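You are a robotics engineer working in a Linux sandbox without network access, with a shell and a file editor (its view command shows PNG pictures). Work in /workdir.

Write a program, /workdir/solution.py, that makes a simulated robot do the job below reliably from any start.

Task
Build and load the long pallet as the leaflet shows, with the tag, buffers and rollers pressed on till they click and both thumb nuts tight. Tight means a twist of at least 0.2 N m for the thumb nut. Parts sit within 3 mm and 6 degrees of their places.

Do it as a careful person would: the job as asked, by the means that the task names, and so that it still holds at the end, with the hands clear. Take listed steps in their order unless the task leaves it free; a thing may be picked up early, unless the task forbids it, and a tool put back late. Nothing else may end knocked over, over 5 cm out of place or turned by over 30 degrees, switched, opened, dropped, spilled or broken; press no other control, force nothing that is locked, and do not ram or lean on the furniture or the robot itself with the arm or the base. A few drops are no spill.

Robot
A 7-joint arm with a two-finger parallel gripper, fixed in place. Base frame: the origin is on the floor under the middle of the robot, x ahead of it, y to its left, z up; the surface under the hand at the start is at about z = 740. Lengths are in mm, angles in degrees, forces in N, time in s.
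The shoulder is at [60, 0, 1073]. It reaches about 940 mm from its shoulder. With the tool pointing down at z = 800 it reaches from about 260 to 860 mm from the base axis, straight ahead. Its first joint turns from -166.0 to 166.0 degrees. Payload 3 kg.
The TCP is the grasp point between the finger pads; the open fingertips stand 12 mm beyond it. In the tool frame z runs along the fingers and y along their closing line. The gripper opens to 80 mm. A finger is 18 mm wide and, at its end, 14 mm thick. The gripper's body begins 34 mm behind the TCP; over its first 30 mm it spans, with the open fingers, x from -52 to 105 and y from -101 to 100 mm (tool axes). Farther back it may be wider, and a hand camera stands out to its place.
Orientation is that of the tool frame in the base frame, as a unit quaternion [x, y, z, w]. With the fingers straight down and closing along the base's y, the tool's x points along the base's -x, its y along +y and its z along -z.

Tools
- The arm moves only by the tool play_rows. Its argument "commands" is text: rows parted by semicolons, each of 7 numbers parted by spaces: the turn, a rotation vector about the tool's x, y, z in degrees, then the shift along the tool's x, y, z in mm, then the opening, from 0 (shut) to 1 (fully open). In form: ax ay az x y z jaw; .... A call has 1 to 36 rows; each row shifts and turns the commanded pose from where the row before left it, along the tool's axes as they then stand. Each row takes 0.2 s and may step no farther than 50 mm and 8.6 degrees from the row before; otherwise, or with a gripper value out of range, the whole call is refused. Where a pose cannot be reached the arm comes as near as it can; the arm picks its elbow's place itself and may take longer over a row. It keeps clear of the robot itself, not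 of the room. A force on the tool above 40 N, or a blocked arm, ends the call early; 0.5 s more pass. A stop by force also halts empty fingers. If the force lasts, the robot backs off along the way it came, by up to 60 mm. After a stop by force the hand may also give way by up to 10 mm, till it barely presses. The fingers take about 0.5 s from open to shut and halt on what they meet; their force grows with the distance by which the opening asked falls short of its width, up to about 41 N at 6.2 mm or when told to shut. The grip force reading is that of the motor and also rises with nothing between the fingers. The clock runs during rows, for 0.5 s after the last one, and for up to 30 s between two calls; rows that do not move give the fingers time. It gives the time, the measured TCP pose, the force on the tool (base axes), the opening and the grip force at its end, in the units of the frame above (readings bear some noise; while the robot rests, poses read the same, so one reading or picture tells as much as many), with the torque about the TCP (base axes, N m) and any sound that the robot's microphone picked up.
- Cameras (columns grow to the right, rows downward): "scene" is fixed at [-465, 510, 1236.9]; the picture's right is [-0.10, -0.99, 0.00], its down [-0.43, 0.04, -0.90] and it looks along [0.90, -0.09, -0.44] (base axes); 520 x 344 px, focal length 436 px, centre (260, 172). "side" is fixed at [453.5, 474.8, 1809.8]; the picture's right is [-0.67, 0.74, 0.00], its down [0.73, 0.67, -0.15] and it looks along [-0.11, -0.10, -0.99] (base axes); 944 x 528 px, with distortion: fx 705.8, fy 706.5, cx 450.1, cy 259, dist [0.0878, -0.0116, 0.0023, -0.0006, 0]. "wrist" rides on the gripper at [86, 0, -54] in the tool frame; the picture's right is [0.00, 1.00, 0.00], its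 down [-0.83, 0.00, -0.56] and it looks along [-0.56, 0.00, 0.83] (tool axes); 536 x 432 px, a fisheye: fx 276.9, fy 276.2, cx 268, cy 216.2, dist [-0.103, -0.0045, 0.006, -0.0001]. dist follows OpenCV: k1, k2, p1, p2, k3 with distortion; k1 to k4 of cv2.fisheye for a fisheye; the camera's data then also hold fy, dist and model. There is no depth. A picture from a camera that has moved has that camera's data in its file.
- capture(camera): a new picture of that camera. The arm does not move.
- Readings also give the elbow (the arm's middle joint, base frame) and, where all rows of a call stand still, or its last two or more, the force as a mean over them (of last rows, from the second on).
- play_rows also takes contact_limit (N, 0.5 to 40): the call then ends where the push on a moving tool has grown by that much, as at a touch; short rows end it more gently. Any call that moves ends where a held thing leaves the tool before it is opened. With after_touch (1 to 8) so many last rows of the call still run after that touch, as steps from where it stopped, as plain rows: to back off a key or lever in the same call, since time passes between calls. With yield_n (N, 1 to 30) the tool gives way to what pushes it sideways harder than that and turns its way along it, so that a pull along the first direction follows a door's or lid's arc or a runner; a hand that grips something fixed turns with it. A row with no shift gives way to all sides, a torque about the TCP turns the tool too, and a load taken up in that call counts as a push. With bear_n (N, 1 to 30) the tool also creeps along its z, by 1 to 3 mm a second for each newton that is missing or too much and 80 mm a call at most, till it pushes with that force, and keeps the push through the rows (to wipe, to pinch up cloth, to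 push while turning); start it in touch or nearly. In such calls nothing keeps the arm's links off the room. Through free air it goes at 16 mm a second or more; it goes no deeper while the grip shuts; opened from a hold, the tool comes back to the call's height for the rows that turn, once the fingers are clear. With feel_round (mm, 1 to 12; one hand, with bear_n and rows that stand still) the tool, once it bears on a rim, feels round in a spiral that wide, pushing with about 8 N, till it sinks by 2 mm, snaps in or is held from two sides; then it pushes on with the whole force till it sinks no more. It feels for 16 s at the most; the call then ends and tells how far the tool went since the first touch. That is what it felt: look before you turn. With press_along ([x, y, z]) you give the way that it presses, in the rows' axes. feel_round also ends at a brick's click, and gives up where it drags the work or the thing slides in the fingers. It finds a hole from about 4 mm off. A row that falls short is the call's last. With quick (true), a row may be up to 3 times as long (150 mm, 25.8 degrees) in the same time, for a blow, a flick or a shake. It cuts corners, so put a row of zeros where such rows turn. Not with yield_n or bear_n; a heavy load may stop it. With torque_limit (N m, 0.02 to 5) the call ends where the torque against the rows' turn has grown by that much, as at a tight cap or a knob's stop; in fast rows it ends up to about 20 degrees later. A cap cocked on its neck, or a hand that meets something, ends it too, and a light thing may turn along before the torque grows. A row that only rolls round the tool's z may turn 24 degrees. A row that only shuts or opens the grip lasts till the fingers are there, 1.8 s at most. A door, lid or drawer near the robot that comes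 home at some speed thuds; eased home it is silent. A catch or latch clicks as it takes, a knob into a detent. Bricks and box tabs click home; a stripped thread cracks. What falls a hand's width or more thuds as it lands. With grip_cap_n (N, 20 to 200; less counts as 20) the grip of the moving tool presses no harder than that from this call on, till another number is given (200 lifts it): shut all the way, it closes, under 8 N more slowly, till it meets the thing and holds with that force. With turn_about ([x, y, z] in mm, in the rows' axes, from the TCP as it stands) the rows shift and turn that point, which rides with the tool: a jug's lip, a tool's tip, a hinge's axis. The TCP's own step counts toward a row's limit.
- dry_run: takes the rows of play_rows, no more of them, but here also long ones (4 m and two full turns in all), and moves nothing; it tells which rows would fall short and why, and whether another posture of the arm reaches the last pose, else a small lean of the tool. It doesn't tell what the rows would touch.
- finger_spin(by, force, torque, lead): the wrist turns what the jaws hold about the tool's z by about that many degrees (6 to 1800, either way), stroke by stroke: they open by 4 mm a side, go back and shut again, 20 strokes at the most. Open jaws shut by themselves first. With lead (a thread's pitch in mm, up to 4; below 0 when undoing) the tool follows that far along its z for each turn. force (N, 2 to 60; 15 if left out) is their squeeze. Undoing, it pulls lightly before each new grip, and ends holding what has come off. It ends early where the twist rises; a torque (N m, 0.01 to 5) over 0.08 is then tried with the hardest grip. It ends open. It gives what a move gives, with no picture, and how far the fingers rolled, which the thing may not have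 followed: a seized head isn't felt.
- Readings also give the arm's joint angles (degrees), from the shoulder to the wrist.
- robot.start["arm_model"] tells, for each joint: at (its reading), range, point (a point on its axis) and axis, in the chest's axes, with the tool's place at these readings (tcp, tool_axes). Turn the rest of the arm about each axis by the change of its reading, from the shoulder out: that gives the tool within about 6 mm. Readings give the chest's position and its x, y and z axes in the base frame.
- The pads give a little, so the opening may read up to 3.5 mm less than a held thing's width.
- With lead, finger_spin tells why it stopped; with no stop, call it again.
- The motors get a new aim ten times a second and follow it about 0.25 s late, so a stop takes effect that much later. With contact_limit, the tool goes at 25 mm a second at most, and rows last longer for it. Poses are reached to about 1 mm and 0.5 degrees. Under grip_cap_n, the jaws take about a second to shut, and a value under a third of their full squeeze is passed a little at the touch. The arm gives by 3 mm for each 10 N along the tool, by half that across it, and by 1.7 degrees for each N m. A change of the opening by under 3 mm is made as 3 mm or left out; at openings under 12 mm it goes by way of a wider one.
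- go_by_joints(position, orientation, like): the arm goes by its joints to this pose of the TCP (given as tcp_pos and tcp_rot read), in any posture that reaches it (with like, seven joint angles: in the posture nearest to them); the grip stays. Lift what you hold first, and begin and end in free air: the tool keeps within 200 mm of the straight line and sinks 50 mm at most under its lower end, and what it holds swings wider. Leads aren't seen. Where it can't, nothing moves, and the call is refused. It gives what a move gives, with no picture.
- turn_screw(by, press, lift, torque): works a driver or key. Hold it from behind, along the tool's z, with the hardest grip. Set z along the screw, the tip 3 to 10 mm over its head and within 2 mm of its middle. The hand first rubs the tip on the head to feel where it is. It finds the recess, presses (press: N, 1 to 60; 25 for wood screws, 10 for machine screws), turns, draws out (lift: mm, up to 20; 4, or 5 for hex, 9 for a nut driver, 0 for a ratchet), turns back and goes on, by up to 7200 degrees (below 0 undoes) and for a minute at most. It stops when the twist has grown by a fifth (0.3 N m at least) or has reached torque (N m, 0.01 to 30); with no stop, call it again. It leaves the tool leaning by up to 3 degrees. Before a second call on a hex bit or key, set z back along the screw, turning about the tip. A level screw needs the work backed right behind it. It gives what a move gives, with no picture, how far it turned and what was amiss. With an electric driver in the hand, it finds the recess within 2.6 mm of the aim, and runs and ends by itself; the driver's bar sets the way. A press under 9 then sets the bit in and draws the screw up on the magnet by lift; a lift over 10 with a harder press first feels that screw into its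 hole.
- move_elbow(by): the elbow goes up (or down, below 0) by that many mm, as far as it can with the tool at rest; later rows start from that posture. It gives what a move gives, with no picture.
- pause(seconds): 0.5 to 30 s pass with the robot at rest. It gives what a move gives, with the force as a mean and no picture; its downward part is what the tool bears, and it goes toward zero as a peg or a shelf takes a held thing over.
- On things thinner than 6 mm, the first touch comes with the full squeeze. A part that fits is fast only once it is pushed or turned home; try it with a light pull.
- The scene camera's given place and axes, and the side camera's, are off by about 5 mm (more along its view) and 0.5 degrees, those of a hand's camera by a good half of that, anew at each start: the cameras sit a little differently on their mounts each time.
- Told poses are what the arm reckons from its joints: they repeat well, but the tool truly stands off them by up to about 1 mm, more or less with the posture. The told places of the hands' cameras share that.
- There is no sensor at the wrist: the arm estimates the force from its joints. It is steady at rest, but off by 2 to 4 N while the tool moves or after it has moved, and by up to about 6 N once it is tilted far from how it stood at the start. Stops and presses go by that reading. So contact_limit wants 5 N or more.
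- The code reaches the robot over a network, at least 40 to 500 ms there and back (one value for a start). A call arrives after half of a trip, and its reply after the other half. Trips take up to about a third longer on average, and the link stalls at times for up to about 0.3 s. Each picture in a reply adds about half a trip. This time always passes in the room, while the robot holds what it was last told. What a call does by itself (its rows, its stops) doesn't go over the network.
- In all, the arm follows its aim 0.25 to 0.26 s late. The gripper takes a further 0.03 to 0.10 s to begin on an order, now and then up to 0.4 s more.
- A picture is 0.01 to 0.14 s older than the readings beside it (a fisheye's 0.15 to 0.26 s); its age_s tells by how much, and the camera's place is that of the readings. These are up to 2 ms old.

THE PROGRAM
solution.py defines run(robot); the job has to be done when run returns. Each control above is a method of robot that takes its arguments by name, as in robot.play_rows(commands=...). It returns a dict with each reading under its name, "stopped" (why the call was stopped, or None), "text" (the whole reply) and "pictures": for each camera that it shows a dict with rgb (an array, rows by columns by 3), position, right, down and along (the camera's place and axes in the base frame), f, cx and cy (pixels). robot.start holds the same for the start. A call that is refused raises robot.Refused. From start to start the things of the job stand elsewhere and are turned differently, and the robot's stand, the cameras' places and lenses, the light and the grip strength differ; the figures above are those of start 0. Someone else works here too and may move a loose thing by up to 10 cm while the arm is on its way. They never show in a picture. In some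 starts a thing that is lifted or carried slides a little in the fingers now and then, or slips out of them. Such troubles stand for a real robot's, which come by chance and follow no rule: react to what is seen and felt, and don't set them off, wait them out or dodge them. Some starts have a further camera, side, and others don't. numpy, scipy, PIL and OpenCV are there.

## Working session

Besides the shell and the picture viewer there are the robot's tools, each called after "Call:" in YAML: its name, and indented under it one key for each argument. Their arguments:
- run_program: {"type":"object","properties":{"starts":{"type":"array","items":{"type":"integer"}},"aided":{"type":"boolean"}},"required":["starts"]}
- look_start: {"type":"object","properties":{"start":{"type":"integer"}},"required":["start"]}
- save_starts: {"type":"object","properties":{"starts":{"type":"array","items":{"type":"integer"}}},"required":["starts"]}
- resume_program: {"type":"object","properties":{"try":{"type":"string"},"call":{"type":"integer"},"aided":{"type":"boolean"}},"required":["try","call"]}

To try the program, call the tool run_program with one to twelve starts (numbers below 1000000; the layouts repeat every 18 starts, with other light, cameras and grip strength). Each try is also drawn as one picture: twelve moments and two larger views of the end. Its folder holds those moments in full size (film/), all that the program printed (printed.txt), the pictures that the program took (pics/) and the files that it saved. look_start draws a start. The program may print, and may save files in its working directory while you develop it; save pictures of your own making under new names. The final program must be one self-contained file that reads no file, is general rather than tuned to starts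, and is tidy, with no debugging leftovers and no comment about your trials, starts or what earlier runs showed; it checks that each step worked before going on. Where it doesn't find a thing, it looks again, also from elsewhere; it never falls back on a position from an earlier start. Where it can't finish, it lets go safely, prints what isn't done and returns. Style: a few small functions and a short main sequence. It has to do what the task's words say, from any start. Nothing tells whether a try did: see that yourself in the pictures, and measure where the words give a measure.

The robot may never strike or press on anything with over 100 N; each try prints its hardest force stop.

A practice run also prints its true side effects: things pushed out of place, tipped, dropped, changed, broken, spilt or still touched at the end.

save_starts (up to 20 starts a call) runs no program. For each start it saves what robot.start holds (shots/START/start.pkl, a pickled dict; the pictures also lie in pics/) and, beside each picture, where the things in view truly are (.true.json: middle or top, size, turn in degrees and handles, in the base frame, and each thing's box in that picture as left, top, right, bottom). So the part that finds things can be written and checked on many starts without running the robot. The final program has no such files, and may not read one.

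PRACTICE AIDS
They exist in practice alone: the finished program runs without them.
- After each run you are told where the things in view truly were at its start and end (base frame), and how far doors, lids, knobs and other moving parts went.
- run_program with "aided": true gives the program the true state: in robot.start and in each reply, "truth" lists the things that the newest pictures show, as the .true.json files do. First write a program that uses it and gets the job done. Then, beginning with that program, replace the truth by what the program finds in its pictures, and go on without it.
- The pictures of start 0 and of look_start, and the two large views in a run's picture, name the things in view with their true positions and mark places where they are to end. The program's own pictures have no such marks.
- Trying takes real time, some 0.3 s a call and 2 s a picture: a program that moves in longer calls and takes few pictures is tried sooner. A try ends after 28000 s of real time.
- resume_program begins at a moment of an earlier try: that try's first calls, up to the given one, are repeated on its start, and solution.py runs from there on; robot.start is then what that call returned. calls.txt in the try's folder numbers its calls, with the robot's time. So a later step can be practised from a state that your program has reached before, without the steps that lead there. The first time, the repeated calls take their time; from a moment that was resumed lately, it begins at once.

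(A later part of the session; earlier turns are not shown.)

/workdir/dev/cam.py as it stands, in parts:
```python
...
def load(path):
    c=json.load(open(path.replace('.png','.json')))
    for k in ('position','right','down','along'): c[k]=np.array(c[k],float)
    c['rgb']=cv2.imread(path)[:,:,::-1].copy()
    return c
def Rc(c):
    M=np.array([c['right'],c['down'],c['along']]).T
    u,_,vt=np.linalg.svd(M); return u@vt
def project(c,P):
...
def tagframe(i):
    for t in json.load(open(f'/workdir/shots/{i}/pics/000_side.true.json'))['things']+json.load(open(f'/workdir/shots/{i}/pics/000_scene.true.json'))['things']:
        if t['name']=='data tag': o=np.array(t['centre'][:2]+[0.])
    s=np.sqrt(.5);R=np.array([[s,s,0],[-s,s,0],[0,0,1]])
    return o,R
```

```bash
cd /workdir; head -42 runs/005_start0/printed.txt | cut -c1-420; python3 -c "
import cv2,numpy as np,glob
f=sorted(glob.glob('runs/005_start0/pics/*wrist.png'))
ims=[cv2.imread(x) for x in f];print(len(f))
def z(i,x,y,w=134,h=108,k=4): return cv2.resize(cv2.convertScaleAbs(ims[i][y:y+h,x:x+w],alpha=1.4),None,fx=k,fy=k,interpolation=cv2.INTER_CUBIC)
cv2.imwrite('tmp/m.png',np.vstack([np.hstack([ims[22],ims[24],ims[28]]),np.hstack([z(22,200,190),z(24,200,200),z(25,200,150)]),np.hstack([z(26,200,190),z(27,200,190),z(20,134,250,268,182,2)[:432].repeat(1,0) if 0 else z(20,134,216,268,216,2)])]))
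"
```

```text
move err [0.17 0.83 0.2 ] [-0.26  0.02 -0.18] F [1.3, -0.4, 0.4] w 80.0 t 2.0 None []
[369.3, 426.8, 899.8]
[369.3, 426.8, 899.8]
[369.3, 426.8, 899.8]
move err [-0.13  0.33 -0.1 ] [0.36 0.03 0.08] F [0.3, -1.1, -1.1] w 80.0 t 7.2 None []
move err [-0.03  0.33 -0.2 ] [ 0.02  0.26 -0.54] F [0.2, 0.1, -0.2] w 80.0 t 8.3 None []
move err [-0.13 -0.67 -0.3 ] [-0.32 -0.13  0.08] F [0.1, -0.3, -0.4] w 80.0 t 9.4 None []
move err [-0.03  0.53  1.  ] [0.36 0.03 0.08] F [0.3, -0.1, -0.2] w 80.0 t 10.6 None []
[369.2, 427.1, 900.9]
[369.2, 427.1, 900.9]
[369.2, 427.1, 900.9]
[369.3, 426.4, 900.8]
[369.2, 426.4, 900.7]
[369.2, 426.4, 900.7]
[369.2, 426.4, 900.7]
[369.2, 426.4, 900.7]
[369.2, 426.4, 899.7]
[369.2, 426.4, 899.8]
{'stopped': None, 'text': 'would fall short: row 1 (row 1: the arm is stretched; short by 121.0 mm and 0.0 degrees; no clear posture reaches the last pose from here)', 'would fall short': 'row 1 (row 1: the arm is stretched; short by 121.0 mm and 0.0 degrees; no clear posture reaches the last pose from here)', 'pictures': {}}
{'stopped': None, 'text': 'every row is in reach', 'every row is in reach': '', 'pictures': {}}
{'stopped': None, 'text': 'every row is in reach', 'every row is in reach': '', 'pictures': {}}
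move err [-0.76 -0.79  0.  ] [-0.15  0.06  0.08] F [0.2, -0.5, 0.6] w 80.0 t 25.0 None []
move err [ 0.67  0.87 -0.1 ] [-0.11 -0.04 -0.03] F [1.1, 0.0, -0.3] w 80.0 t 27.5 None []
move err [-0.89 -0.76  0.9 ] [0.   0.   0.08] F [0.1, 0.9, -0.7] w 80.0 t 30.3 None []
move err [ 0.26 -0.18  0.1 ] [ 0.12 -0.06  0.25] F [1.8, -1.3, -1.2] w 80.0 t 33.1 None []
move err [ 0.28  0.65 -0.7 ] [-0.17  0.12  0.07] F [1.0, 0.5, -0.8] w 80.0 t 36.1 None []
move err [-0.44 -0.27 -0.4 ] [ 0.18 -0.25 -0.01] F [1.6, 0.3, -0.3] w 80.0 t 38.9 None []
move err [ 0.46 -0.37  0.2 ] [-0.25  0.1  -0.03] F [1.9, 0.8, 0.0] w 80.0 t 42.0 None []
move err [-0.49  0.48  0.4 ] [ 0.11 -0.04  0.13] F [1.3, 0.1, -0.8] w 80.0 t 46.2 None []
move err [-0.18 -0.18 -0.5 ] [ 0.07 -0.15 -0.01] F [0.5, 0.6, -0.1] w 80.0 t 48.9 None []
move err [0.11 0.28 0.5 ] [-0.34 -0.23 -0.23] F [1.0, 1.5, -0.4] w 80.0 t 51.9 None []
move err [ 0.01 -0.12  0.4 ] [0.   0.32 0.16] F [0.5, 0.4, -0.1] w 80.0 t 56.3 None []
move err [0.41 0.68 0.4 ] [-0.15 -0.06 -0.23] F [0.8, -0.2, -1.0] w 80.0 t 59.5 None []
move err [ 0.15 -0.32 -0.8 ] [0.   0.   0.18] F [0.5, 0.5, -0.5] w 80.0 t 62.1 None []
move err [-0.74 -0.03  0.9 ] [0.   0.   0.18] F [1.3, -0.2, -1.5] w 80.0 t 65.2 None []
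move err [ 0.41 -0.23 -0.6 ] [ 0.32  0.17 -0.15] F [1.0, -1.1, -0.8] w 80.0 t 69.0 None []
move err [-0.62 -0.05  0.4 ] [-0.21 -0.09  0.08] F [0.9, -0.1, 0.2] w 80.0 t 71.8 None []
move err [ 0.67 -0.67 -0.6 ] [-0.19 -0.17  0.03] F [0.0, 0.2, 0.0] w 80.0 t 76.0 None []
move err [0.35 0.52 0.1 ] [-0.11 -0.04 -0.13] F [1.2, 0.1, -0.1] w 80.0 t 79.3 None []
move err [0.2 0.1 0.1] [-0.    0.   -0.15] F [1.0, 0.3, -0.2] w 60.0 t 81.5 None []
move err [0. 0. 0.] [0. 0. 0.] F [1.1, 0.2, 0.1] w 40.0 t 84.2 None []
move err [0. 0. 0.] [0. 0. 0.] F [1.2, 0.2, -0.1] w 19.9 t 87.1 None []
29
```

View /workdir/tmp/m.png

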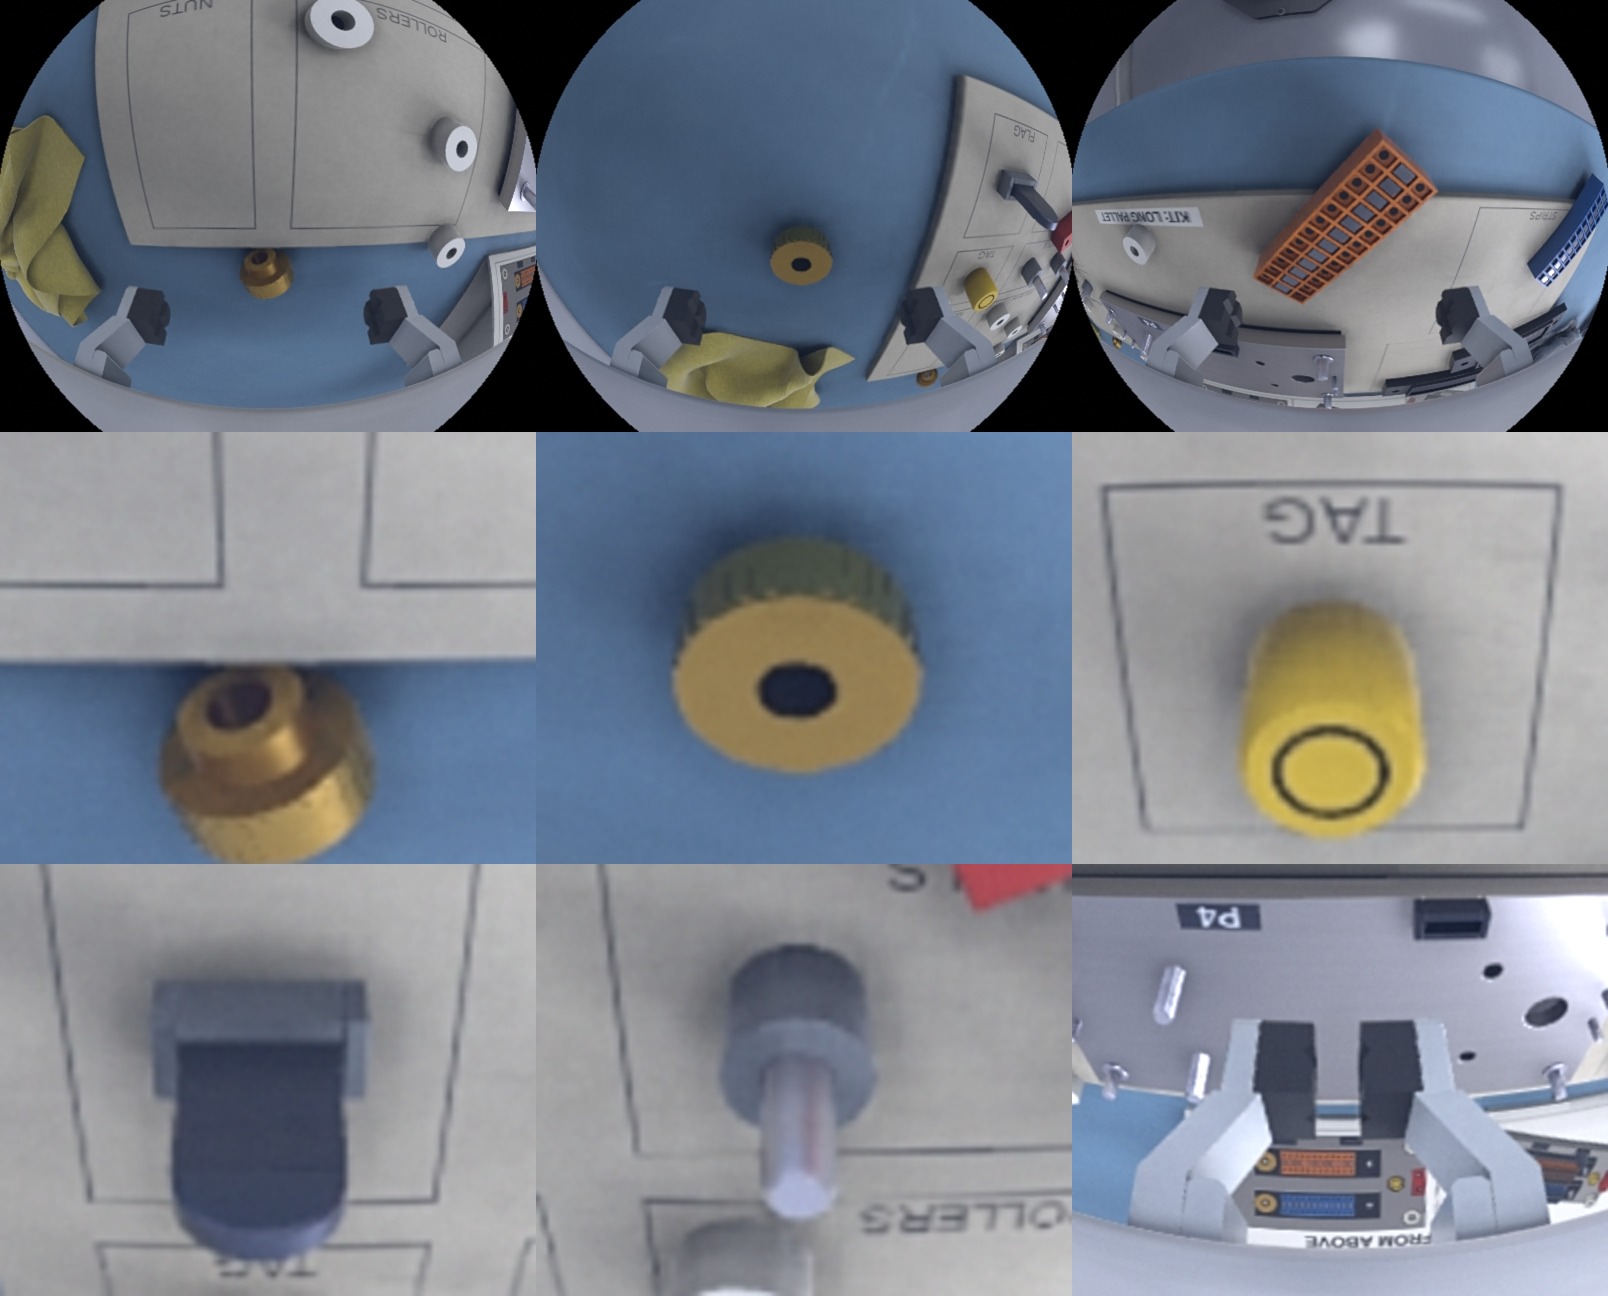

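```bash
cd /workdir
cat > tmp/a.py <<'E'
import sys,glob;sys.path.insert(0,'dev')
from cam import *
from scipy.spatial.transform import Rotation as Rot
for run in ('003_start8','005_start0'):
    L=pickle.load(open(f'runs/{run}/log.pkl','rb'))
    M=[];C=[]
    for tag,r in L:
        if tag=='play': last=r
        elif 'wrist' in r['pictures']:
            c=r['pictures']['wrist'];Rt=Rot.from_quat(last['tcp_rot']).as_matrix();C.append(c)
            M.append([*(Rt.T@(c['position']-last['tcp_pos'])),*(Rt.T@Rc(c)).ravel()])
    print(np.mean(M,0).round(4),np.std(M,0).round(4),{k:v for k,v in c.items() if k!='rgb'})
o,R=tagframe(0)
X,Y=np.meshgrid(np.arange(-150,150,.33),-np.arange(-80,80,.33))
P=np.stack([X-305,Y+55,0*X+763],-1)@R.T+o
ims=[]
for k in (0,3,7,11):
    uv=project(C[k],P).astype(np.float32);im=cv2.remap(C[k]['rgb'],uv[...,0],uv[...,1],cv2.INTER_CUBIC)[:,:,::-1].copy()
    for x in range(-140,141,20): cv2.line(im,(int((x+150)/.33),0),(int((x+150)/.33),12 if x else 30),(0,0,255))
    for y in range(-60,61,20): cv2.line(im,(0,int((y+80)/.33)),(12 if y else 30,int((y+80)/.33)),(0,0,255))
    ims.append(im)
cv2.imwrite('tmp/m.png',np.vstack([np.hstack(ims[:2]),np.hstack(ims[2:])]))
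E
python3 tmp/a.py
```

```text
[ 8.61311e+01  1.24300e-01 -5.49186e+01 -1.70000e-03 -8.27400e-01
 -5.61600e-01  1.00000e+00 -1.90000e-03 -3.00000e-04 -8.00000e-04
 -5.61600e-01  8.27400e-01] [0.2012 0.2764 0.1453 0.0008 0.0005 0.0007 0.     0.0009 0.001  0.001
 0.0007 0.0005] {'position': array([174. , 655.6, 885.5]), 'right': array([-0.7053,  0.7089, -0.0012]), 'down': array([0.5864, 0.5844, 0.5609]), 'along': array([ 0.3983,  0.3948, -0.8279]), 'f': 276.9, 'cx': 268.0, 'cy': 216.2, 'fy': 276.2, 'dist': array([-1.03e-01, -4.50e-03,  6.00e-03, -1.00e-04]), 'model': 'fisheye', 'age_s': 0.2}
[ 8.62239e+01  1.15500e-01 -5.49608e+01 -0.00000e+00 -8.27500e-01
 -5.61500e-01  1.00000e+00  2.00000e-04 -3.00000e-04  3.00000e-04
 -5.61500e-01  8.27500e-01] [0.1931 0.1635 0.1723 0.0008 0.0006 0.0009 0.     0.001  0.0009 0.0012
 0.0009 0.0006] {'position': array([157. , 390.1, 855.1]), 'right': array([-0.7099,  0.7043, -0.0042]), 'down': array([0.5816, 0.5895, 0.5606]), 'along': array([ 0.3973,  0.3955, -0.8281]), 'f': 276.9, 'cx': 268.0, 'cy': 216.2, 'fy': 276.2, 'dist': array([-1.03e-01, -4.50e-03,  6.00e-03, -1.00e-04]), 'model': 'fisheye', 'age_s': 0.193}
```

View /workdir/tmp/m.png

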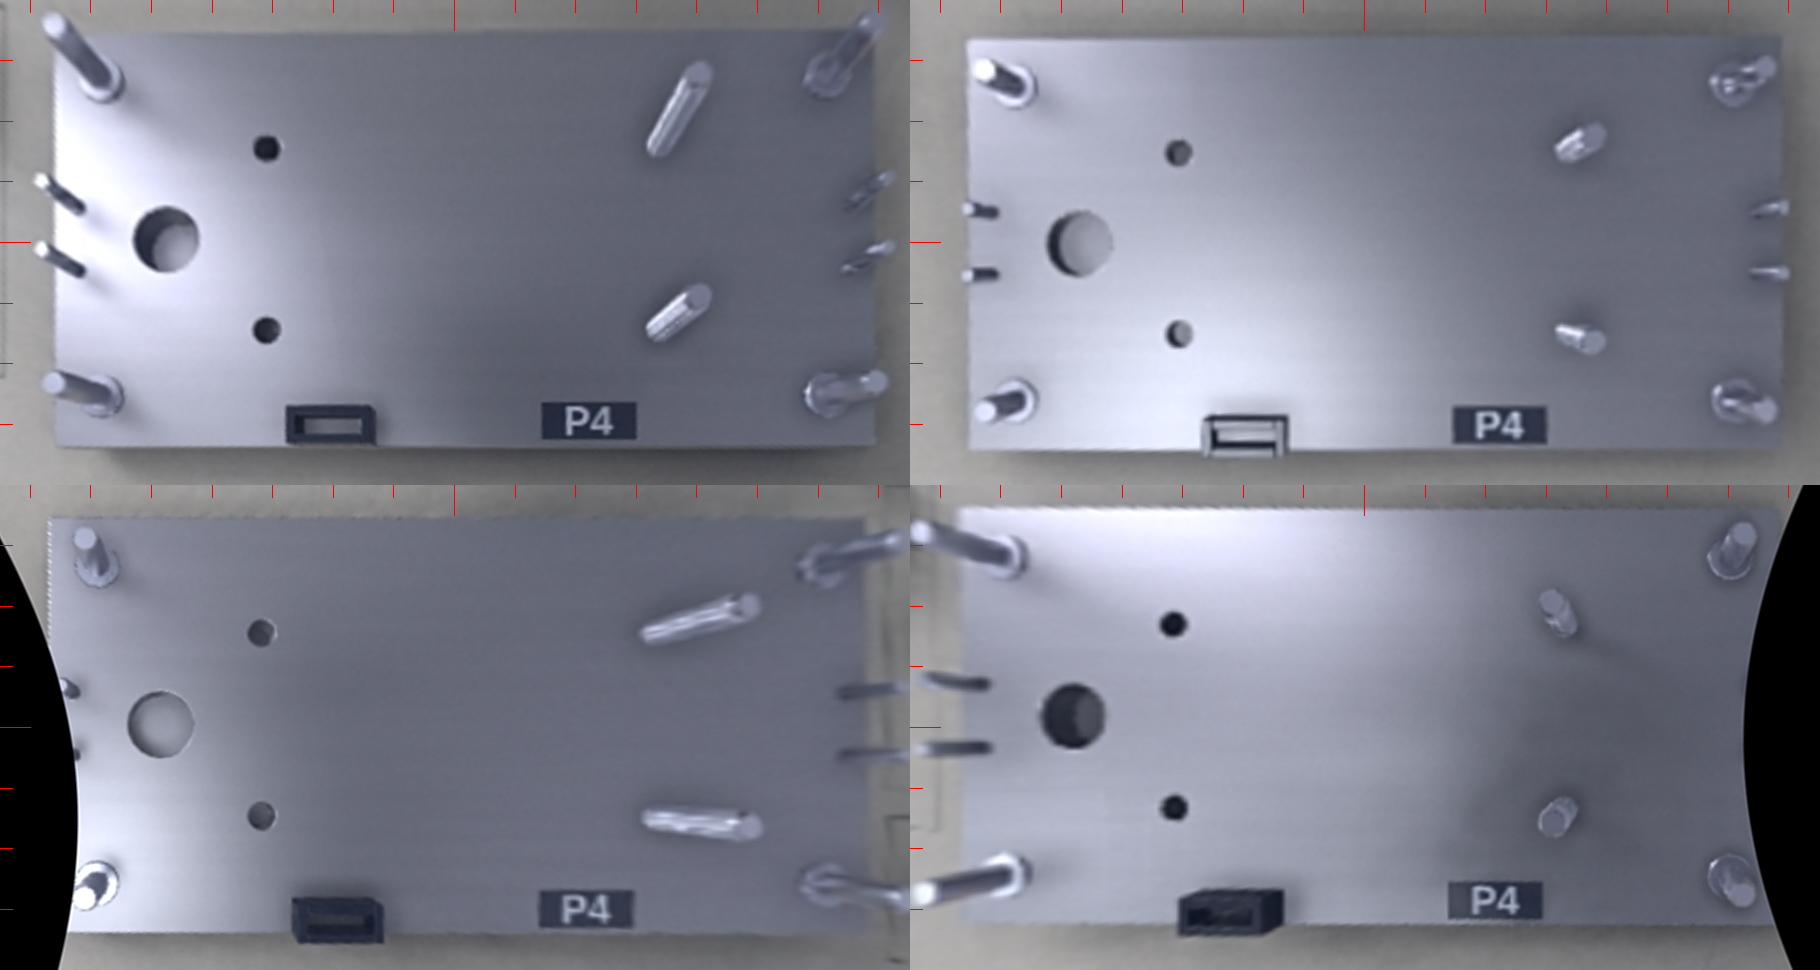

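```bash
cd /workdir; cat > dev/vis.py <<'E'
import numpy as np, cv2
from scipy.spatial.transform import Rotation


def frame(pos=(0, 0, 0), rot=(0, 0, 0)):
    """A 4x4 pose from a position and a rotation vector in degrees."""
    T = np.eye(4)
    T[:3, :3] = cv2.Rodrigues(np.radians(np.asarray(rot, float)))[0]
    T[:3, 3] = pos
    return T


def at(T, points):
    return np.asarray(points, float) @ T[:3, :3].T + T[:3, 3]


inv = np.linalg.inv


def rect(w, h, x=0.0, y=0.0):
    return np.array([(-1, -1), (1, -1), (1, 1), (-1, 1)]) * (w / 2, h / 2) + (x, y)


def disc(d, x=0.0, y=0.0, n=24):
    a = np.arange(n) * 2 * np.pi / n
    return np.stack([np.cos(a), np.sin(a)], 1) * d / 2 + (x, y)


class Shape:
    """Convex prisms and marks on their faces, sampled into short edges."""

    def __init__(self, step=2.5):
        self.step, self.solids, self.edges = step, [], np.zeros((0, 13))

    def _edge(self, a, b, n1, n2, sharp, T, count=None):
        count = count or max(1, int(np.linalg.norm(b - a) / self.step))
        points = at(T, a + np.outer((np.arange(count) + .5) / count, b - a))
        rest = np.r_[(np.array([(b - a) / np.linalg.norm(b - a), n1, n2]) @ T[:3, :3].T).ravel(), sharp]
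        self.edges = np.vstack([self.edges, np.c_[points, np.tile(rest, (count, 1))]])

    def mark(self, outline, z, facing=1, T=np.eye(4)):
        for a, b in zip(outline, np.roll(outline, -1, 0)):
            self._edge(np.r_[a, z], np.r_[b, z], (0, 0, facing), (0, 0, facing), 1, T)
        return self

    def prism(self, outline, low, high, T=np.eye(4), foot=True, sides=True):
        along = np.roll(outline, -1, 0) - outline
        out = np.c_[along[:, 1], -along[:, 0], np.zeros(len(along))]
        out /= np.linalg.norm(out, axis=1)[:, None]
        for i, a in enumerate(outline):
            b = a + along[i]
            self._edge(np.r_[a, high], np.r_[b, high], out[i], (0, 0, 1), 1, T)
            if foot:
                self._edge(np.r_[a, low], np.r_[b, low], out[i], (0, 0, -1), 1, T)
            if sides:
                self._edge(np.r_[a, low], np.r_[a, high], out[i], out[i - 1], out[i] @ out[i - 1] < .7, T)
        normals = np.vstack([out, (0, 0, 1), (0, 0, -1)]) @ T[:3, :3].T
        offsets = np.r_[(out[:, :2] * outline).sum(1), high, -low] + normals @ T[:3, 3]
        corners = at(T, [(*a, z) for a in outline for z in (low, high)])
        self.solids.append((normals, offsets, corners))
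        return self

    def hides(self, points, eye):
        """Which of these points the shape covers, seen from the eye (both in its frame)."""
        hidden = np.zeros(len(points), bool)
        for normals, offsets, _ in self.solids:
            rate = (eye - points) @ normals.T
            room = offsets - .15 - points @ normals.T
            t = room / np.where(np.abs(rate) < 1e-9, 1e-9, rate)
            enter = np.where(rate < -1e-9, t, 0).max(1)
            leave = np.where(rate >= -1e-9, t, 1).min(1)
            hidden |= enter < leave
        return hidden

    def seen_edges(self, eye):
        e = self.edges
        sight = eye - e[:, :3]
        one, two = (sight * e[:, 6:9]).sum(1) > 0, (sight * e[:, 9:12]).sum(1) > 0
        e = e[np.where(e[:, 12] > 0, one | two, one != two)]
        return e[~self.hides(e[:, :3], eye), :6]


class View:
    """A wrist picture with its lens and told place."""

    def __init__(self, pic):
        self.rgb = cv2.GaussianBlur(pic["rgb"].astype(np.float32), (0, 0), .6)
        self.focal = np.array([pic["f"], pic.get("fy", pic["f"])])
        self.centre = np.array([pic["cx"], pic["cy"]])
        self.dist = np.asarray(pic["dist"], float)
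        u, _, vt = np.linalg.svd(np.array([pic["right"], pic["down"], pic["along"]], float).T)
        self.told = frame(pic["position"])
        self.told[:3, :3] = u @ vt

    def pixels(self, q):
        r = np.hypot(q[..., 0], q[..., 1]) + 1e-9
        t = np.arctan2(r, q[..., 2])
        bent = t * np.polyval([*self.dist[::-1], 1], t * t)
        return q[..., :2] * (bent / r)[..., None] * self.focal + self.centre

    def sample(self, px):
        px = px.astype(np.float32)
        return cv2.remap(self.rgb, px[..., 0], px[..., 1], cv2.INTER_LINEAR, borderMode=cv2.BORDER_REPLICATE)

    def clear(self, q):
        px = self.pixels(q)
        d = px - self.centre
        return (np.hypot(d[..., 0], d[..., 1]) < 258) & (px[..., 1] > 6) & (px[..., 1] < 396 - d[..., 0] ** 2 / 620) & (q[..., 2] > 0)


def match_edges(view, shape, T, reach, covers=()):
    """T: shape -> camera. For each edge in view: model point, pixel found, normal, strength."""
    e = shape.seen_edges(inv(T)[:3, 3])
    q = at(T, e[:, :3])
    keep = view.clear(q)
    for other, U in covers:
        V = inv(U)
        keep &= ~other.hides(at(V, q), V[:3, 3])
    e, q = e[keep], q[keep]
    if not len(e):
        return np.zeros((0, 3)), np.zeros((0, 2)), np.zeros((0, 2)), np.zeros(0)
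    px = view.pixels(q)
    along = view.pixels(q + .1 * e[:, 3:] @ T[:3, :3].T) - px
    along /= np.linalg.norm(along, axis=1)[:, None] + 1e-12
    normal = np.c_[-along[:, 1], along[:, 0]]
    s = np.arange(-np.ceil(reach * 2) - 2, np.ceil(reach * 2) + 3) / 2
    line = px[:, None] + s[:, None] * normal[:, None]
    colour = sum(view.sample(line + k * along[:, None]) for k in (-1, 0, 1)) / 3
    slope = np.linalg.norm(colour[:, 2:] - colour[:, :-2], axis=2) / (colour.mean((1, 2))[:, None] + 60)
    mid = slope[:, 1:-1]
    peak = np.where((mid >= slope[:, :-2]) & (mid > slope[:, 2:]), mid, 0)
    k = (np.sqrt(peak) * np.exp(-.7 * (s[2:-2] / reach) ** 2)).argmax(1)
    i = np.arange(len(k))
    a, b, c = slope[i, k], slope[i, k + 1], slope[i, k + 2]
    shift = s[k + 2] + .25 * np.clip((c - a) / (2 * b - a - c + 1e-9), -1, 1)
    return e[:, :3], px + shift[:, None] * normal, normal, np.clip((peak[i, k] - .012) / .05, 0, 1)
E
cat > dev/geo.py <<'E'
import sys,pickle;sys.path.insert(0,'/workdir/dev')
from vis import *
from cam import tagframe
from scipy.optimize import least_squares
def views(run):
    L=pickle.load(open(f'/workdir/runs/{run}/log.pkl','rb'));out=[]
    for tag,r in L:
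        if 'tcp_pos' in r: last=r
        if 'wrist' in r['pictures']:
            v=View(r['pictures']['wrist']);v.width=last['gripper_width'];v.raw=r['pictures']['wrist']['rgb'];out.append(v)
    return out
MOUNT=frame((86.2,0,-54.95));MOUNT[:3,:3]=np.array([[0,-.8275,-.5615],[1,0,0],[0,-.5615,.8275]])
def fingers(w):
    s=Shape()
    for k in (-1,1):
        s.prism(rect(20,17,0,k*(w/2+7.5)),-9,13);s.prism(rect(22,28,0,k*(w/2+13)),-40,-6)
    return s
def draw(v,items,k=3,gain=1.3):
    im=cv2.resize(cv2.convertScaleAbs(v.raw[:,:,::-1],alpha=gain),None,fx=k,fy=k,interpolation=cv2.INTER_CUBIC)
    for sh,T in items:
        e=sh.seen_edges(inv(T)[:3,3])
        for p in v.pixels(at(T,e[:,:3])): cv2.circle(im,tuple(int(round(x)) for x in ((p+.5)*k-.5)*8),5,(0,255,0),-1,cv2.LINE_AA,3)
    return im
def solve(x,sig,problem,reaches=(8,5,3,2,1.5,1.5),verbose=True):
    """problem(x)-> list of (view,shape,T,covers); the model points follow by edge index"""
    x=np.array(x,float);x0=x.copy();sig=np.array(sig,float)
    for reach in reaches:
        obs=[]
        for v,sh,T,cov in problem(x):
            P,px,n,w=match_edges(v,sh,T,reach,cov)
            from scipy.spatial import cKDTree
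            idx=cKDTree(sh.edges[:,:3]).query(P)[1] if len(P) else np.zeros(0,int)
            obs.append((idx,px,n,w))
        def res(x):
            return np.concatenate([((v.pixels(at(T,sh.edges[i,:3]))-px)*n).sum(1) for (v,sh,T,c),(i,px,n,w) in zip(problem(x),obs)])
        W=np.concatenate([o[3] for o in obs])
        r=res(x);J=np.stack([(res(x+np.eye(len(x))[j]*1e-3)-r)/1e-3 for j in range(len(x))],1)
        d=np.zeros(len(x))
        for it in range(10):
            w=W/(1+((r+J@d)/(reach*.25))**2)**2 if it else W
            d=-np.linalg.solve(J.T@(J*w[:,None])*4+np.diag(sig**-2.),J.T@(w*r)*4+(x-x0)/sig**2)
        x=x+d;r=r+J@d
    if verbose:
        k=0;per=[]
        for o in obs: per.append(np.median(np.abs(r[k:k+len(o[0])][o[3]>.5])) if (o[3]>.5).any() else -1);k+=len(o[0])
        print('n',len(r),'med',np.round(per,2))
    return x
E
cat > tmp/a.py <<'E'
import sys;sys.path.insert(0,'dev')
from geo import *
import functools
np.set_printoptions(suppress=True,linewidth=200,precision=2)
G=dict(L=270,W=136,tagx=-98.3,tagd=21.5,dx=-65.3,dy=30,dd=9,sx=64.5,sy=30,sd=8,sh=30,ax=120,ay=52,ad=7.5,ah=22,cd=14,ch=2,bx=127,by=10,bd=5,bh=14,fx=-44,fy=-60,fl=27,fw=12,fh=9,fil=21,fiw=6,lx=41,ly=-60,ll=31,lw=12)
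class FS(Shape):
    def __init__(s,counts): super().__init__();s.counts=counts;s.k=0;s.acc=[]
    def _edge(s,a,b,n1,n2,sharp,T,count=None):
        if s.k>=len(s.counts): s.counts.append(max(1,int(np.linalg.norm(b-a)/2.5)))
        c=s.counts[s.k];s.k+=1
        s.acc.append(np.c_[a+np.outer((np.arange(c)+.5)/c,b-a),np.tile(np.r_[(b-a)/np.linalg.norm(b-a),n1,n2,sharp],(c,1))])
counts=[]
@functools.lru_cache(50)
def pal(t):
    g=type('g',(),dict(zip(G,t)));s=FS(counts)
    s.prism(rect(g.L,g.W),-12,0,foot=False,sides=False).mark(disc(g.tagd,g.tagx),0).mark(rect(g.ll,g.lw,g.lx,g.ly),0)
    s.prism(rect(g.fl,g.fw,g.fx,g.fy),0,g.fh).mark(rect(g.fil,g.fiw,g.fx,g.fy),g.fh)
    for k in (-1,1):
        s.mark(disc(g.dd,g.dx,k*g.dy,16),0).prism(disc(g.sd,g.sx,k*g.sy,16),0,g.sh,foot=False)
        for j in (-1,1):
            s.prism(disc(g.ad,j*g.ax,k*g.ay,16),0,g.ah,foot=False).prism(disc(g.cd,j*g.ax,k*g.ay,16),0,g.ch,foot=False,sides=False).prism(disc(g.bd,j*g.bx,k*g.by,16),0,g.bh,foot=False)
    s.edges=np.vstack(s.acc);return s
V=views('005_start0')[:16];o,R=tagframe(0)
P0=frame(o+R@[-305,55,763],(0,0,-45));F=[(fingers(80),inv(MOUNT))]
g0=np.array(list(G.values()),float)
def prob(x):
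    sh=pal(tuple(x[12:]) if len(x)>12 else tuple(g0));P=P0@frame(x[:3],x[3:6]);D=frame(x[6:9],x[9:12])
    return [(v,sh,inv(v.told@D)@P,F) for v in V]
x=solve(np.zeros(12),[9]*3+[2]*3+[4]*3+[.5]*3,prob,(10,8,6,4,3,2));print(x)
x=solve(np.r_[x,g0],[9]*3+[2]*3+[4]*3+[.5]*3+[3]*len(g0),prob,(5,4,3,3,2,2,1.5,1.5));print(x[:12]);print({k:round(float(v),2) for k,v in zip(G,x[12:])})
pr=prob(x)
cv2.imwrite('tmp/m.png',np.vstack([draw(pr[k][0],[pr[k][1:3]])[200:1000] for k in (1,2)]))
E
time python3 tmp/a.py
```

```text
n 11654 med [0.49 0.86 0.99 0.56 0.38 0.46 0.52 0.73 0.83 0.46 0.64 0.54 1.07 1.16 0.91 0.94]
[ 1.58  1.96  2.64  0.64  0.29  0.14 -1.42  1.08 -1.65 -0.3   0.81  0.28]
n 11710 med [0.27 0.33 0.29 0.31 0.24 0.25 0.29 0.31 0.35 0.32 0.18 0.29 0.3  0.36 0.27 0.28]
[ 0.9   1.86  3.07 -0.1  -0.03 -0.13  0.13  1.45  4.54 -0.02  0.34  0.3 ]
{'L': 259.8, 'W': 131.61, 'tagx': -93.98, 'tagd': 20.97, 'dx': -61.99, 'dy': 29.04, 'dd': 8.43, 'sx': 62.26, 'sy': 28.98, 'sd': 7.76, 'sh': 24.31, 'ax': 114.34, 'ay': 50.12, 'ad': 6.57, 'ah': 17.88, 'cd': 13.59, 'ch': 1.65, 'bx': 122.27, 'by': 10.01, 'bd': 3.78, 'bh': 12.98, 'fx': -39.88, 'fy': -60.22, 'fl': 25.32, 'fw': 11.29, 'fh': 8.89, 'fil': 25.43, 'fiw': 11.36, 'lx': 40.32, 'ly': -57.92, 'll': 29.95, 'lw': 11.95}
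real	0m5.657s
user	0m6.537s
sys	0m0.192s
```

View /workdir/tmp/m.png

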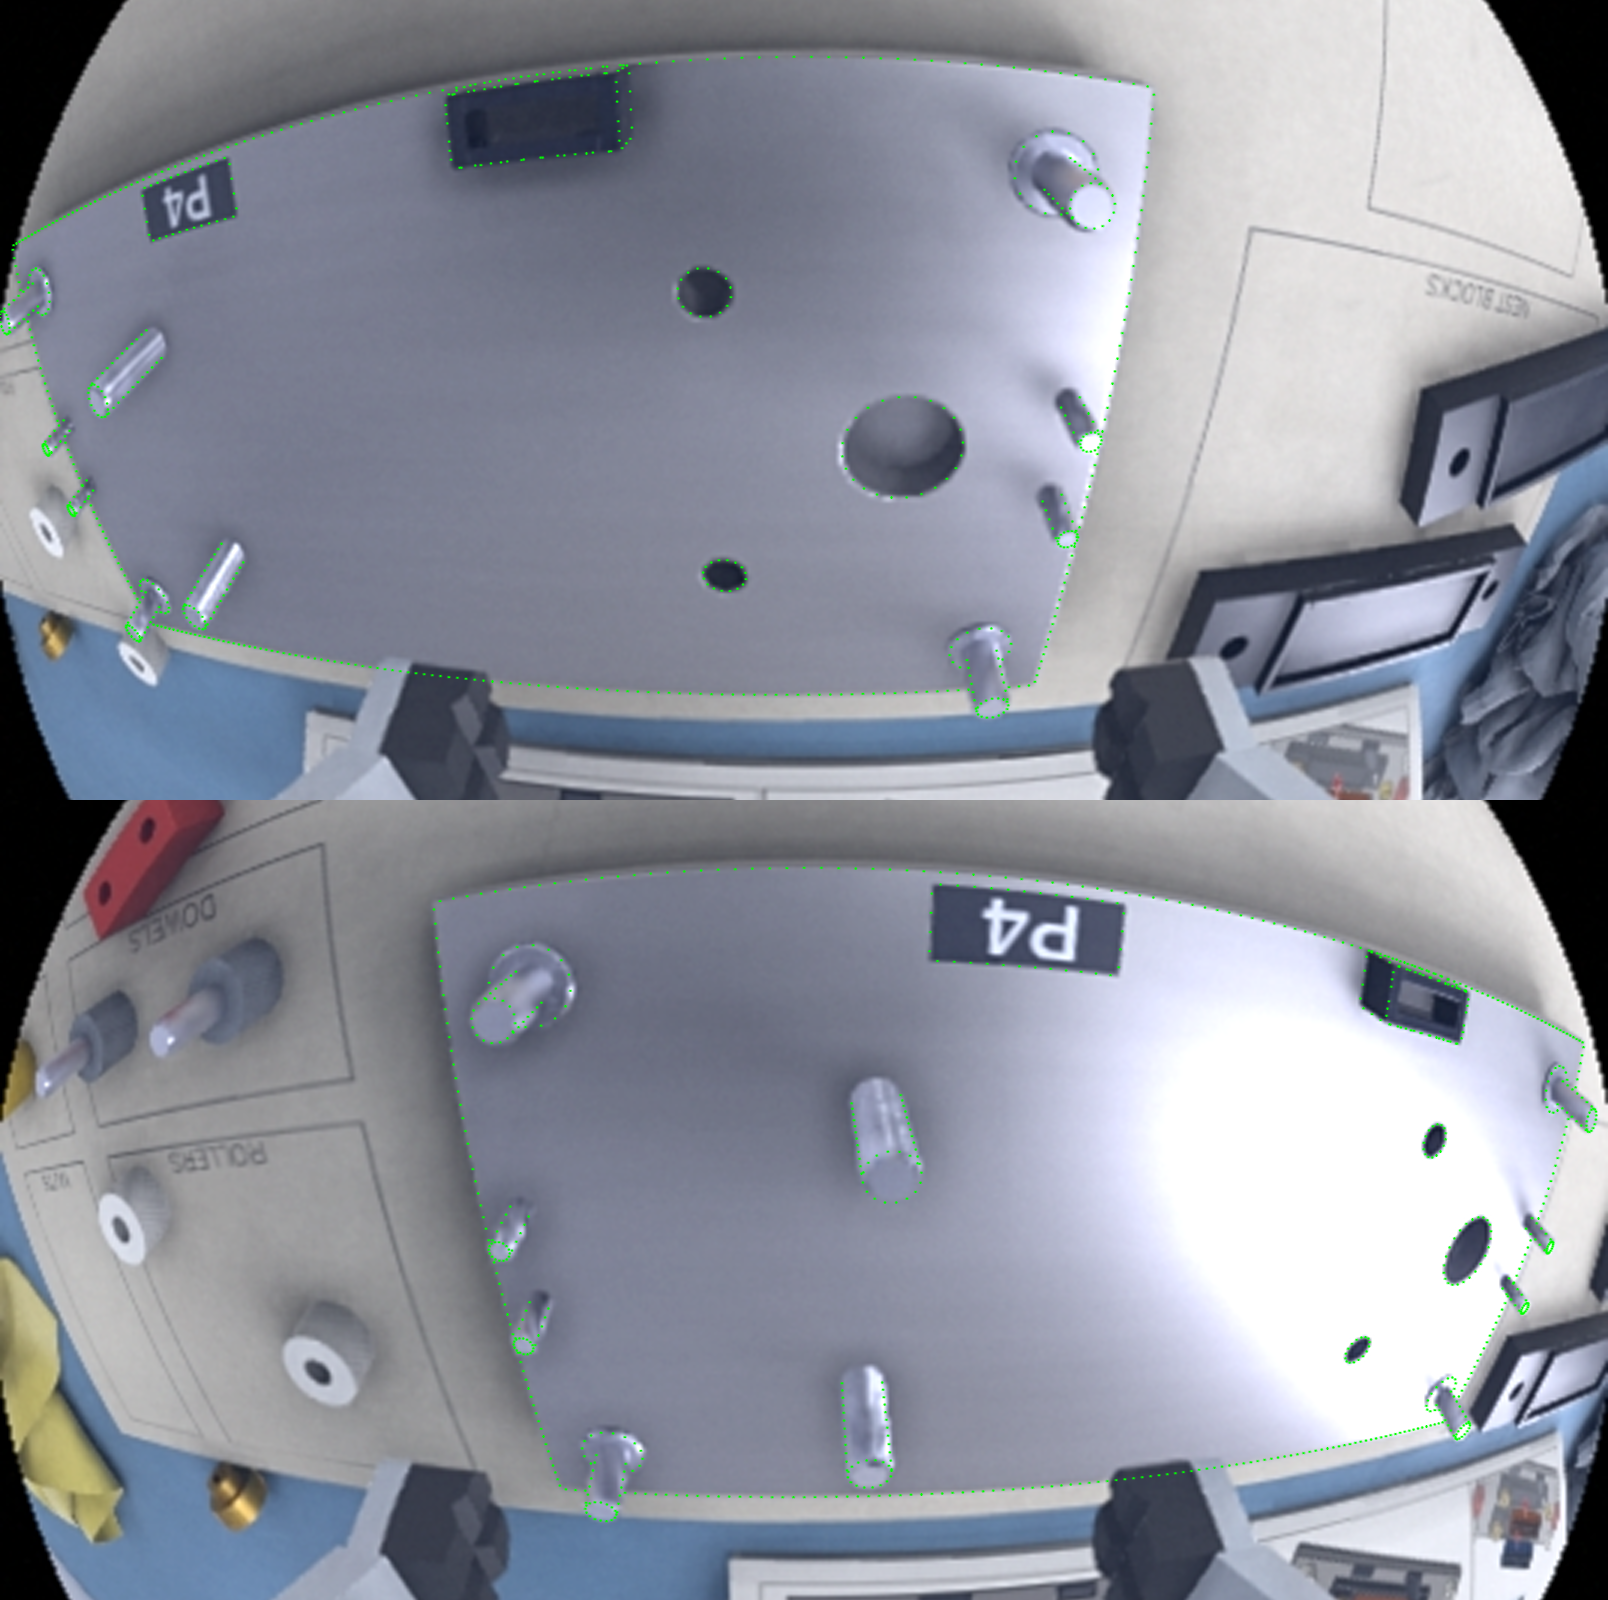

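```bash
cd /workdir; cat >> dev/geo.py <<'E'
def pallet_shape():
    s=Shape()
    s.prism(rect(260,132),-12,0,foot=False,sides=False).mark(disc(21,-94),0).mark(rect(30,12,40,-58),0)
    s.prism(rect(25.2,11.2,-40,-60),0,9)
    for k in (-1,1):
        s.mark(disc(8.5,-62,k*29,16),0).prism(disc(7.8,62,k*29,16),0,24.3,foot=False)
        for j in (-1,1):
            s.prism(disc(6.6,j*114,k*50,16),0,18,foot=False).prism(disc(13.7,j*114,k*50,16),0,1.8,foot=False,sides=False).prism(disc(3.8,j*122,k*10,12),0,13,foot=False)
    return s
E
cat > tmp/a.py <<'E'
import sys;sys.path.insert(0,'dev')
from geo import *
np.set_printoptions(suppress=True,linewidth=200,precision=2)
sh=pallet_shape()
for run,st,sel in (('005_start0',0,range(16)),('003_start8',8,[0,7,8,9,10,11,12,13,14,15,20])):
    V=views(run);V=[V[i] for i in sel];o,R=tagframe(st)
    P0=frame(o+R@[-304,56,766],(0,0,-45));F=[(fingers(80),inv(MOUNT))]
    def prob(x):
        P=P0@frame(x[:3],x[3:6]);D=frame(x[6:9],x[9:12])
        for v in V:
            if len(x)>12: v.focal=np.array([276.9,276.2])+x[12:14];v.dist=np.array([-.103,-.0045,.006,-.0001])+[x[14]/100,x[15]/100,0,0];v.centre=np.array([268,216.2])+x[16:18]
        return [(v,sh,inv(v.told@D)@P,F) for v in V]
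    x=solve(np.zeros(12),[9]*3+[2]*3+[4]*3+[.5]*3,prob,(10,8,6,4,3,2,1.5));print(x)
    y=solve(np.r_[x,np.zeros(6)],[9]*3+[2]*3+[4]*3+[.5]*3+[5]*6,prob,(3,2,1.5,1.5,1.5));print(y)
    prob(np.r_[x,np.zeros(6)])
    P=P0@frame(x[:3],x[3:6]);D=frame(x[6:9],x[9:12])
    for v in V:
        z=solve(np.zeros(6),[2]*3+[.5]*3,lambda z:[(v,sh,inv(v.told@D)@P@frame(z[:3],z[3:]),F)],(3,2,1.5,1.5),False)
        r=match_edges(v,sh,inv(v.told@D)@P@frame(z[:3],z[3:]),1.5,F);res=((v.pixels(at(inv(v.told@D)@P@frame(z[:3],z[3:]),r[0]))-r[1])*r[2]).sum(1)
        print(z,np.median(np.abs(res[r[3]>.5])).round(2))
E
time python3 tmp/a.py
```

```text
n 10754 med [0.32 0.42 0.29 0.35 0.3  0.32 0.38 0.36 0.34 0.34 0.26 0.31 0.33 0.48 0.36 0.37]
[ 0.01  0.89  0.1  -0.18  0.03 -0.11  0.13  1.51  4.45 -0.02  0.35  0.29]
n 10761 med [0.3  0.41 0.29 0.35 0.29 0.31 0.37 0.38 0.35 0.32 0.25 0.3  0.34 0.49 0.32 0.37]
[ 0.01  0.9   0.   -0.15  0.04 -0.12  0.13  1.49  4.38 -0.1   0.49  0.3   0.39  0.2  -0.08 -0.01  0.66  0.4 ]
[ 0.04 -0.06  0.04  0.09  0.06  0.01] 0.3
[-0.17 -0.1   0.19 -0.1  -0.08 -0.11] 0.39
[ 0.07 -0.04 -0.05 -0.06  0.06  0.03] 0.28
[ 0.12 -0.19 -0.37  0.08 -0.1   0.07] 0.26
[ 0.1  -0.02  0.09 -0.14  0.07  0.06] 0.28
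[-0.16  0.05 -0.05  0.    0.01  0.01] 0.3
[ 0.22  0.21 -0.09 -0.04 -0.02  0.04] 0.27
[-0.07  0.17  0.3   0.06 -0.02 -0.08] 0.27
[-0.16  0.02  0.33  0.07 -0.02 -0.01] 0.28
[-0.14 -0.18 -0.02  0.08 -0.05 -0.04] 0.29
[-0.16  0.09 -0.31  0.11 -0.02  0.02] 0.22
[-0.15  0.04 -0.34  0.12  0.01 -0.09] 0.27
[-0.51  0.03 -0.14  0.02  0.06  0.03] 0.3
[-0.42 -0.28 -0.38  0.21 -0.02 -0.06] 0.42
[-0.28  0.09 -0.11 -0.04 -0.28  0.15] 0.29
[ 0.11 -0.03  0.3   0.36 -0.06  0.03] 0.32
n 5950 med [0.37 0.29 0.34 0.29 0.32 0.49 0.39 0.41 0.37 0.22 0.51]
[ 5.53  1.68 -0.   -0.24 -0.    0.04 -4.48  1.5   2.53  0.07 -0.06 -0.1 ]
n 5954 med [0.35 0.26 0.31 0.27 0.34 0.48 0.37 0.39 0.37 0.19 0.51]
[ 8.37  0.61 -0.44 -0.4   0.02  0.05 -7.38  0.7   1.44  0.23  0.05 -0.09  1.71  1.75 -0.56  0.19  0.33 -0.23]
[ 0.34 -0.13 -0.08 -0.25 -0.28 -0.01] 0.27
[-0.01  0.03 -0.03  0.04  0.01 -0.08] 0.25
[-0.38  0.32 -0.32 -0.06 -0.11 -0.08] 0.24
[ 0.09  0.06 -0.13  0.01  0.04  0.05] 0.27
[ 0.17 -0.   -0.21  0.1   0.02 -0.02] 0.31
[ 0.44  0.43 -0.16  0.18 -0.01 -0.02] 0.34
[-0.   -0.1   0.08  0.15  0.04  0.03] 0.32
[-0.09  0.24  0.05 -0.02 -0.01 -0.01] 0.31
[-0.33  0.16 -0.14 -0.01  0.06  0.07] 0.28
[ 0.1   0.01  0.15  0.18 -0.08 -0.11] 0.15
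[-1.4  -1.2   0.87 -0.08 -0.2  -0.17] 0.13
real	0m2.795s
user	0m3.542s
sys	0m0.184s
```

```bash
cd /workdir
cat > tmp/a.py <<'E'
import sys;sys.path.insert(0,'dev')
from geo import *
V=views('005_start0');D=frame((.13,1.5,4.45),(-.02,.35,.29))
C=inv(MOUNT@D)
ims=[]
for i in (15,17,19):
    v=V[i];w=v.width
    row=[]
    Y,Z=np.meshgrid(np.arange(-8,36,.1)+w/2,np.arange(-38,18,.1))
    px=v.pixels(at(C,np.stack([0*Y+9,Y,Z],-1)));im=cv2.convertScaleAbs(v.sample(px)[:,:,::-1],alpha=1.8)
    for y in range(-5,36,5): cv2.line(im,((y+8)*10,0),((y+8)*10,30 if y==0 else 12),(0,0,255));cv2.line(im,((y+8)*10,560),((y+8)*10,530 if y==0 else 548),(0,0,255))
    for z in range(-35,18,5): cv2.line(im,(0,(z+38)*10),(30 if z==0 else 12,(z+38)*10),(0,0,255))
    ims.append(im)
cv2.imwrite('tmp/m.png',np.hstack(ims))
E
python3 tmp/a.py
```

```text
(no output)
```

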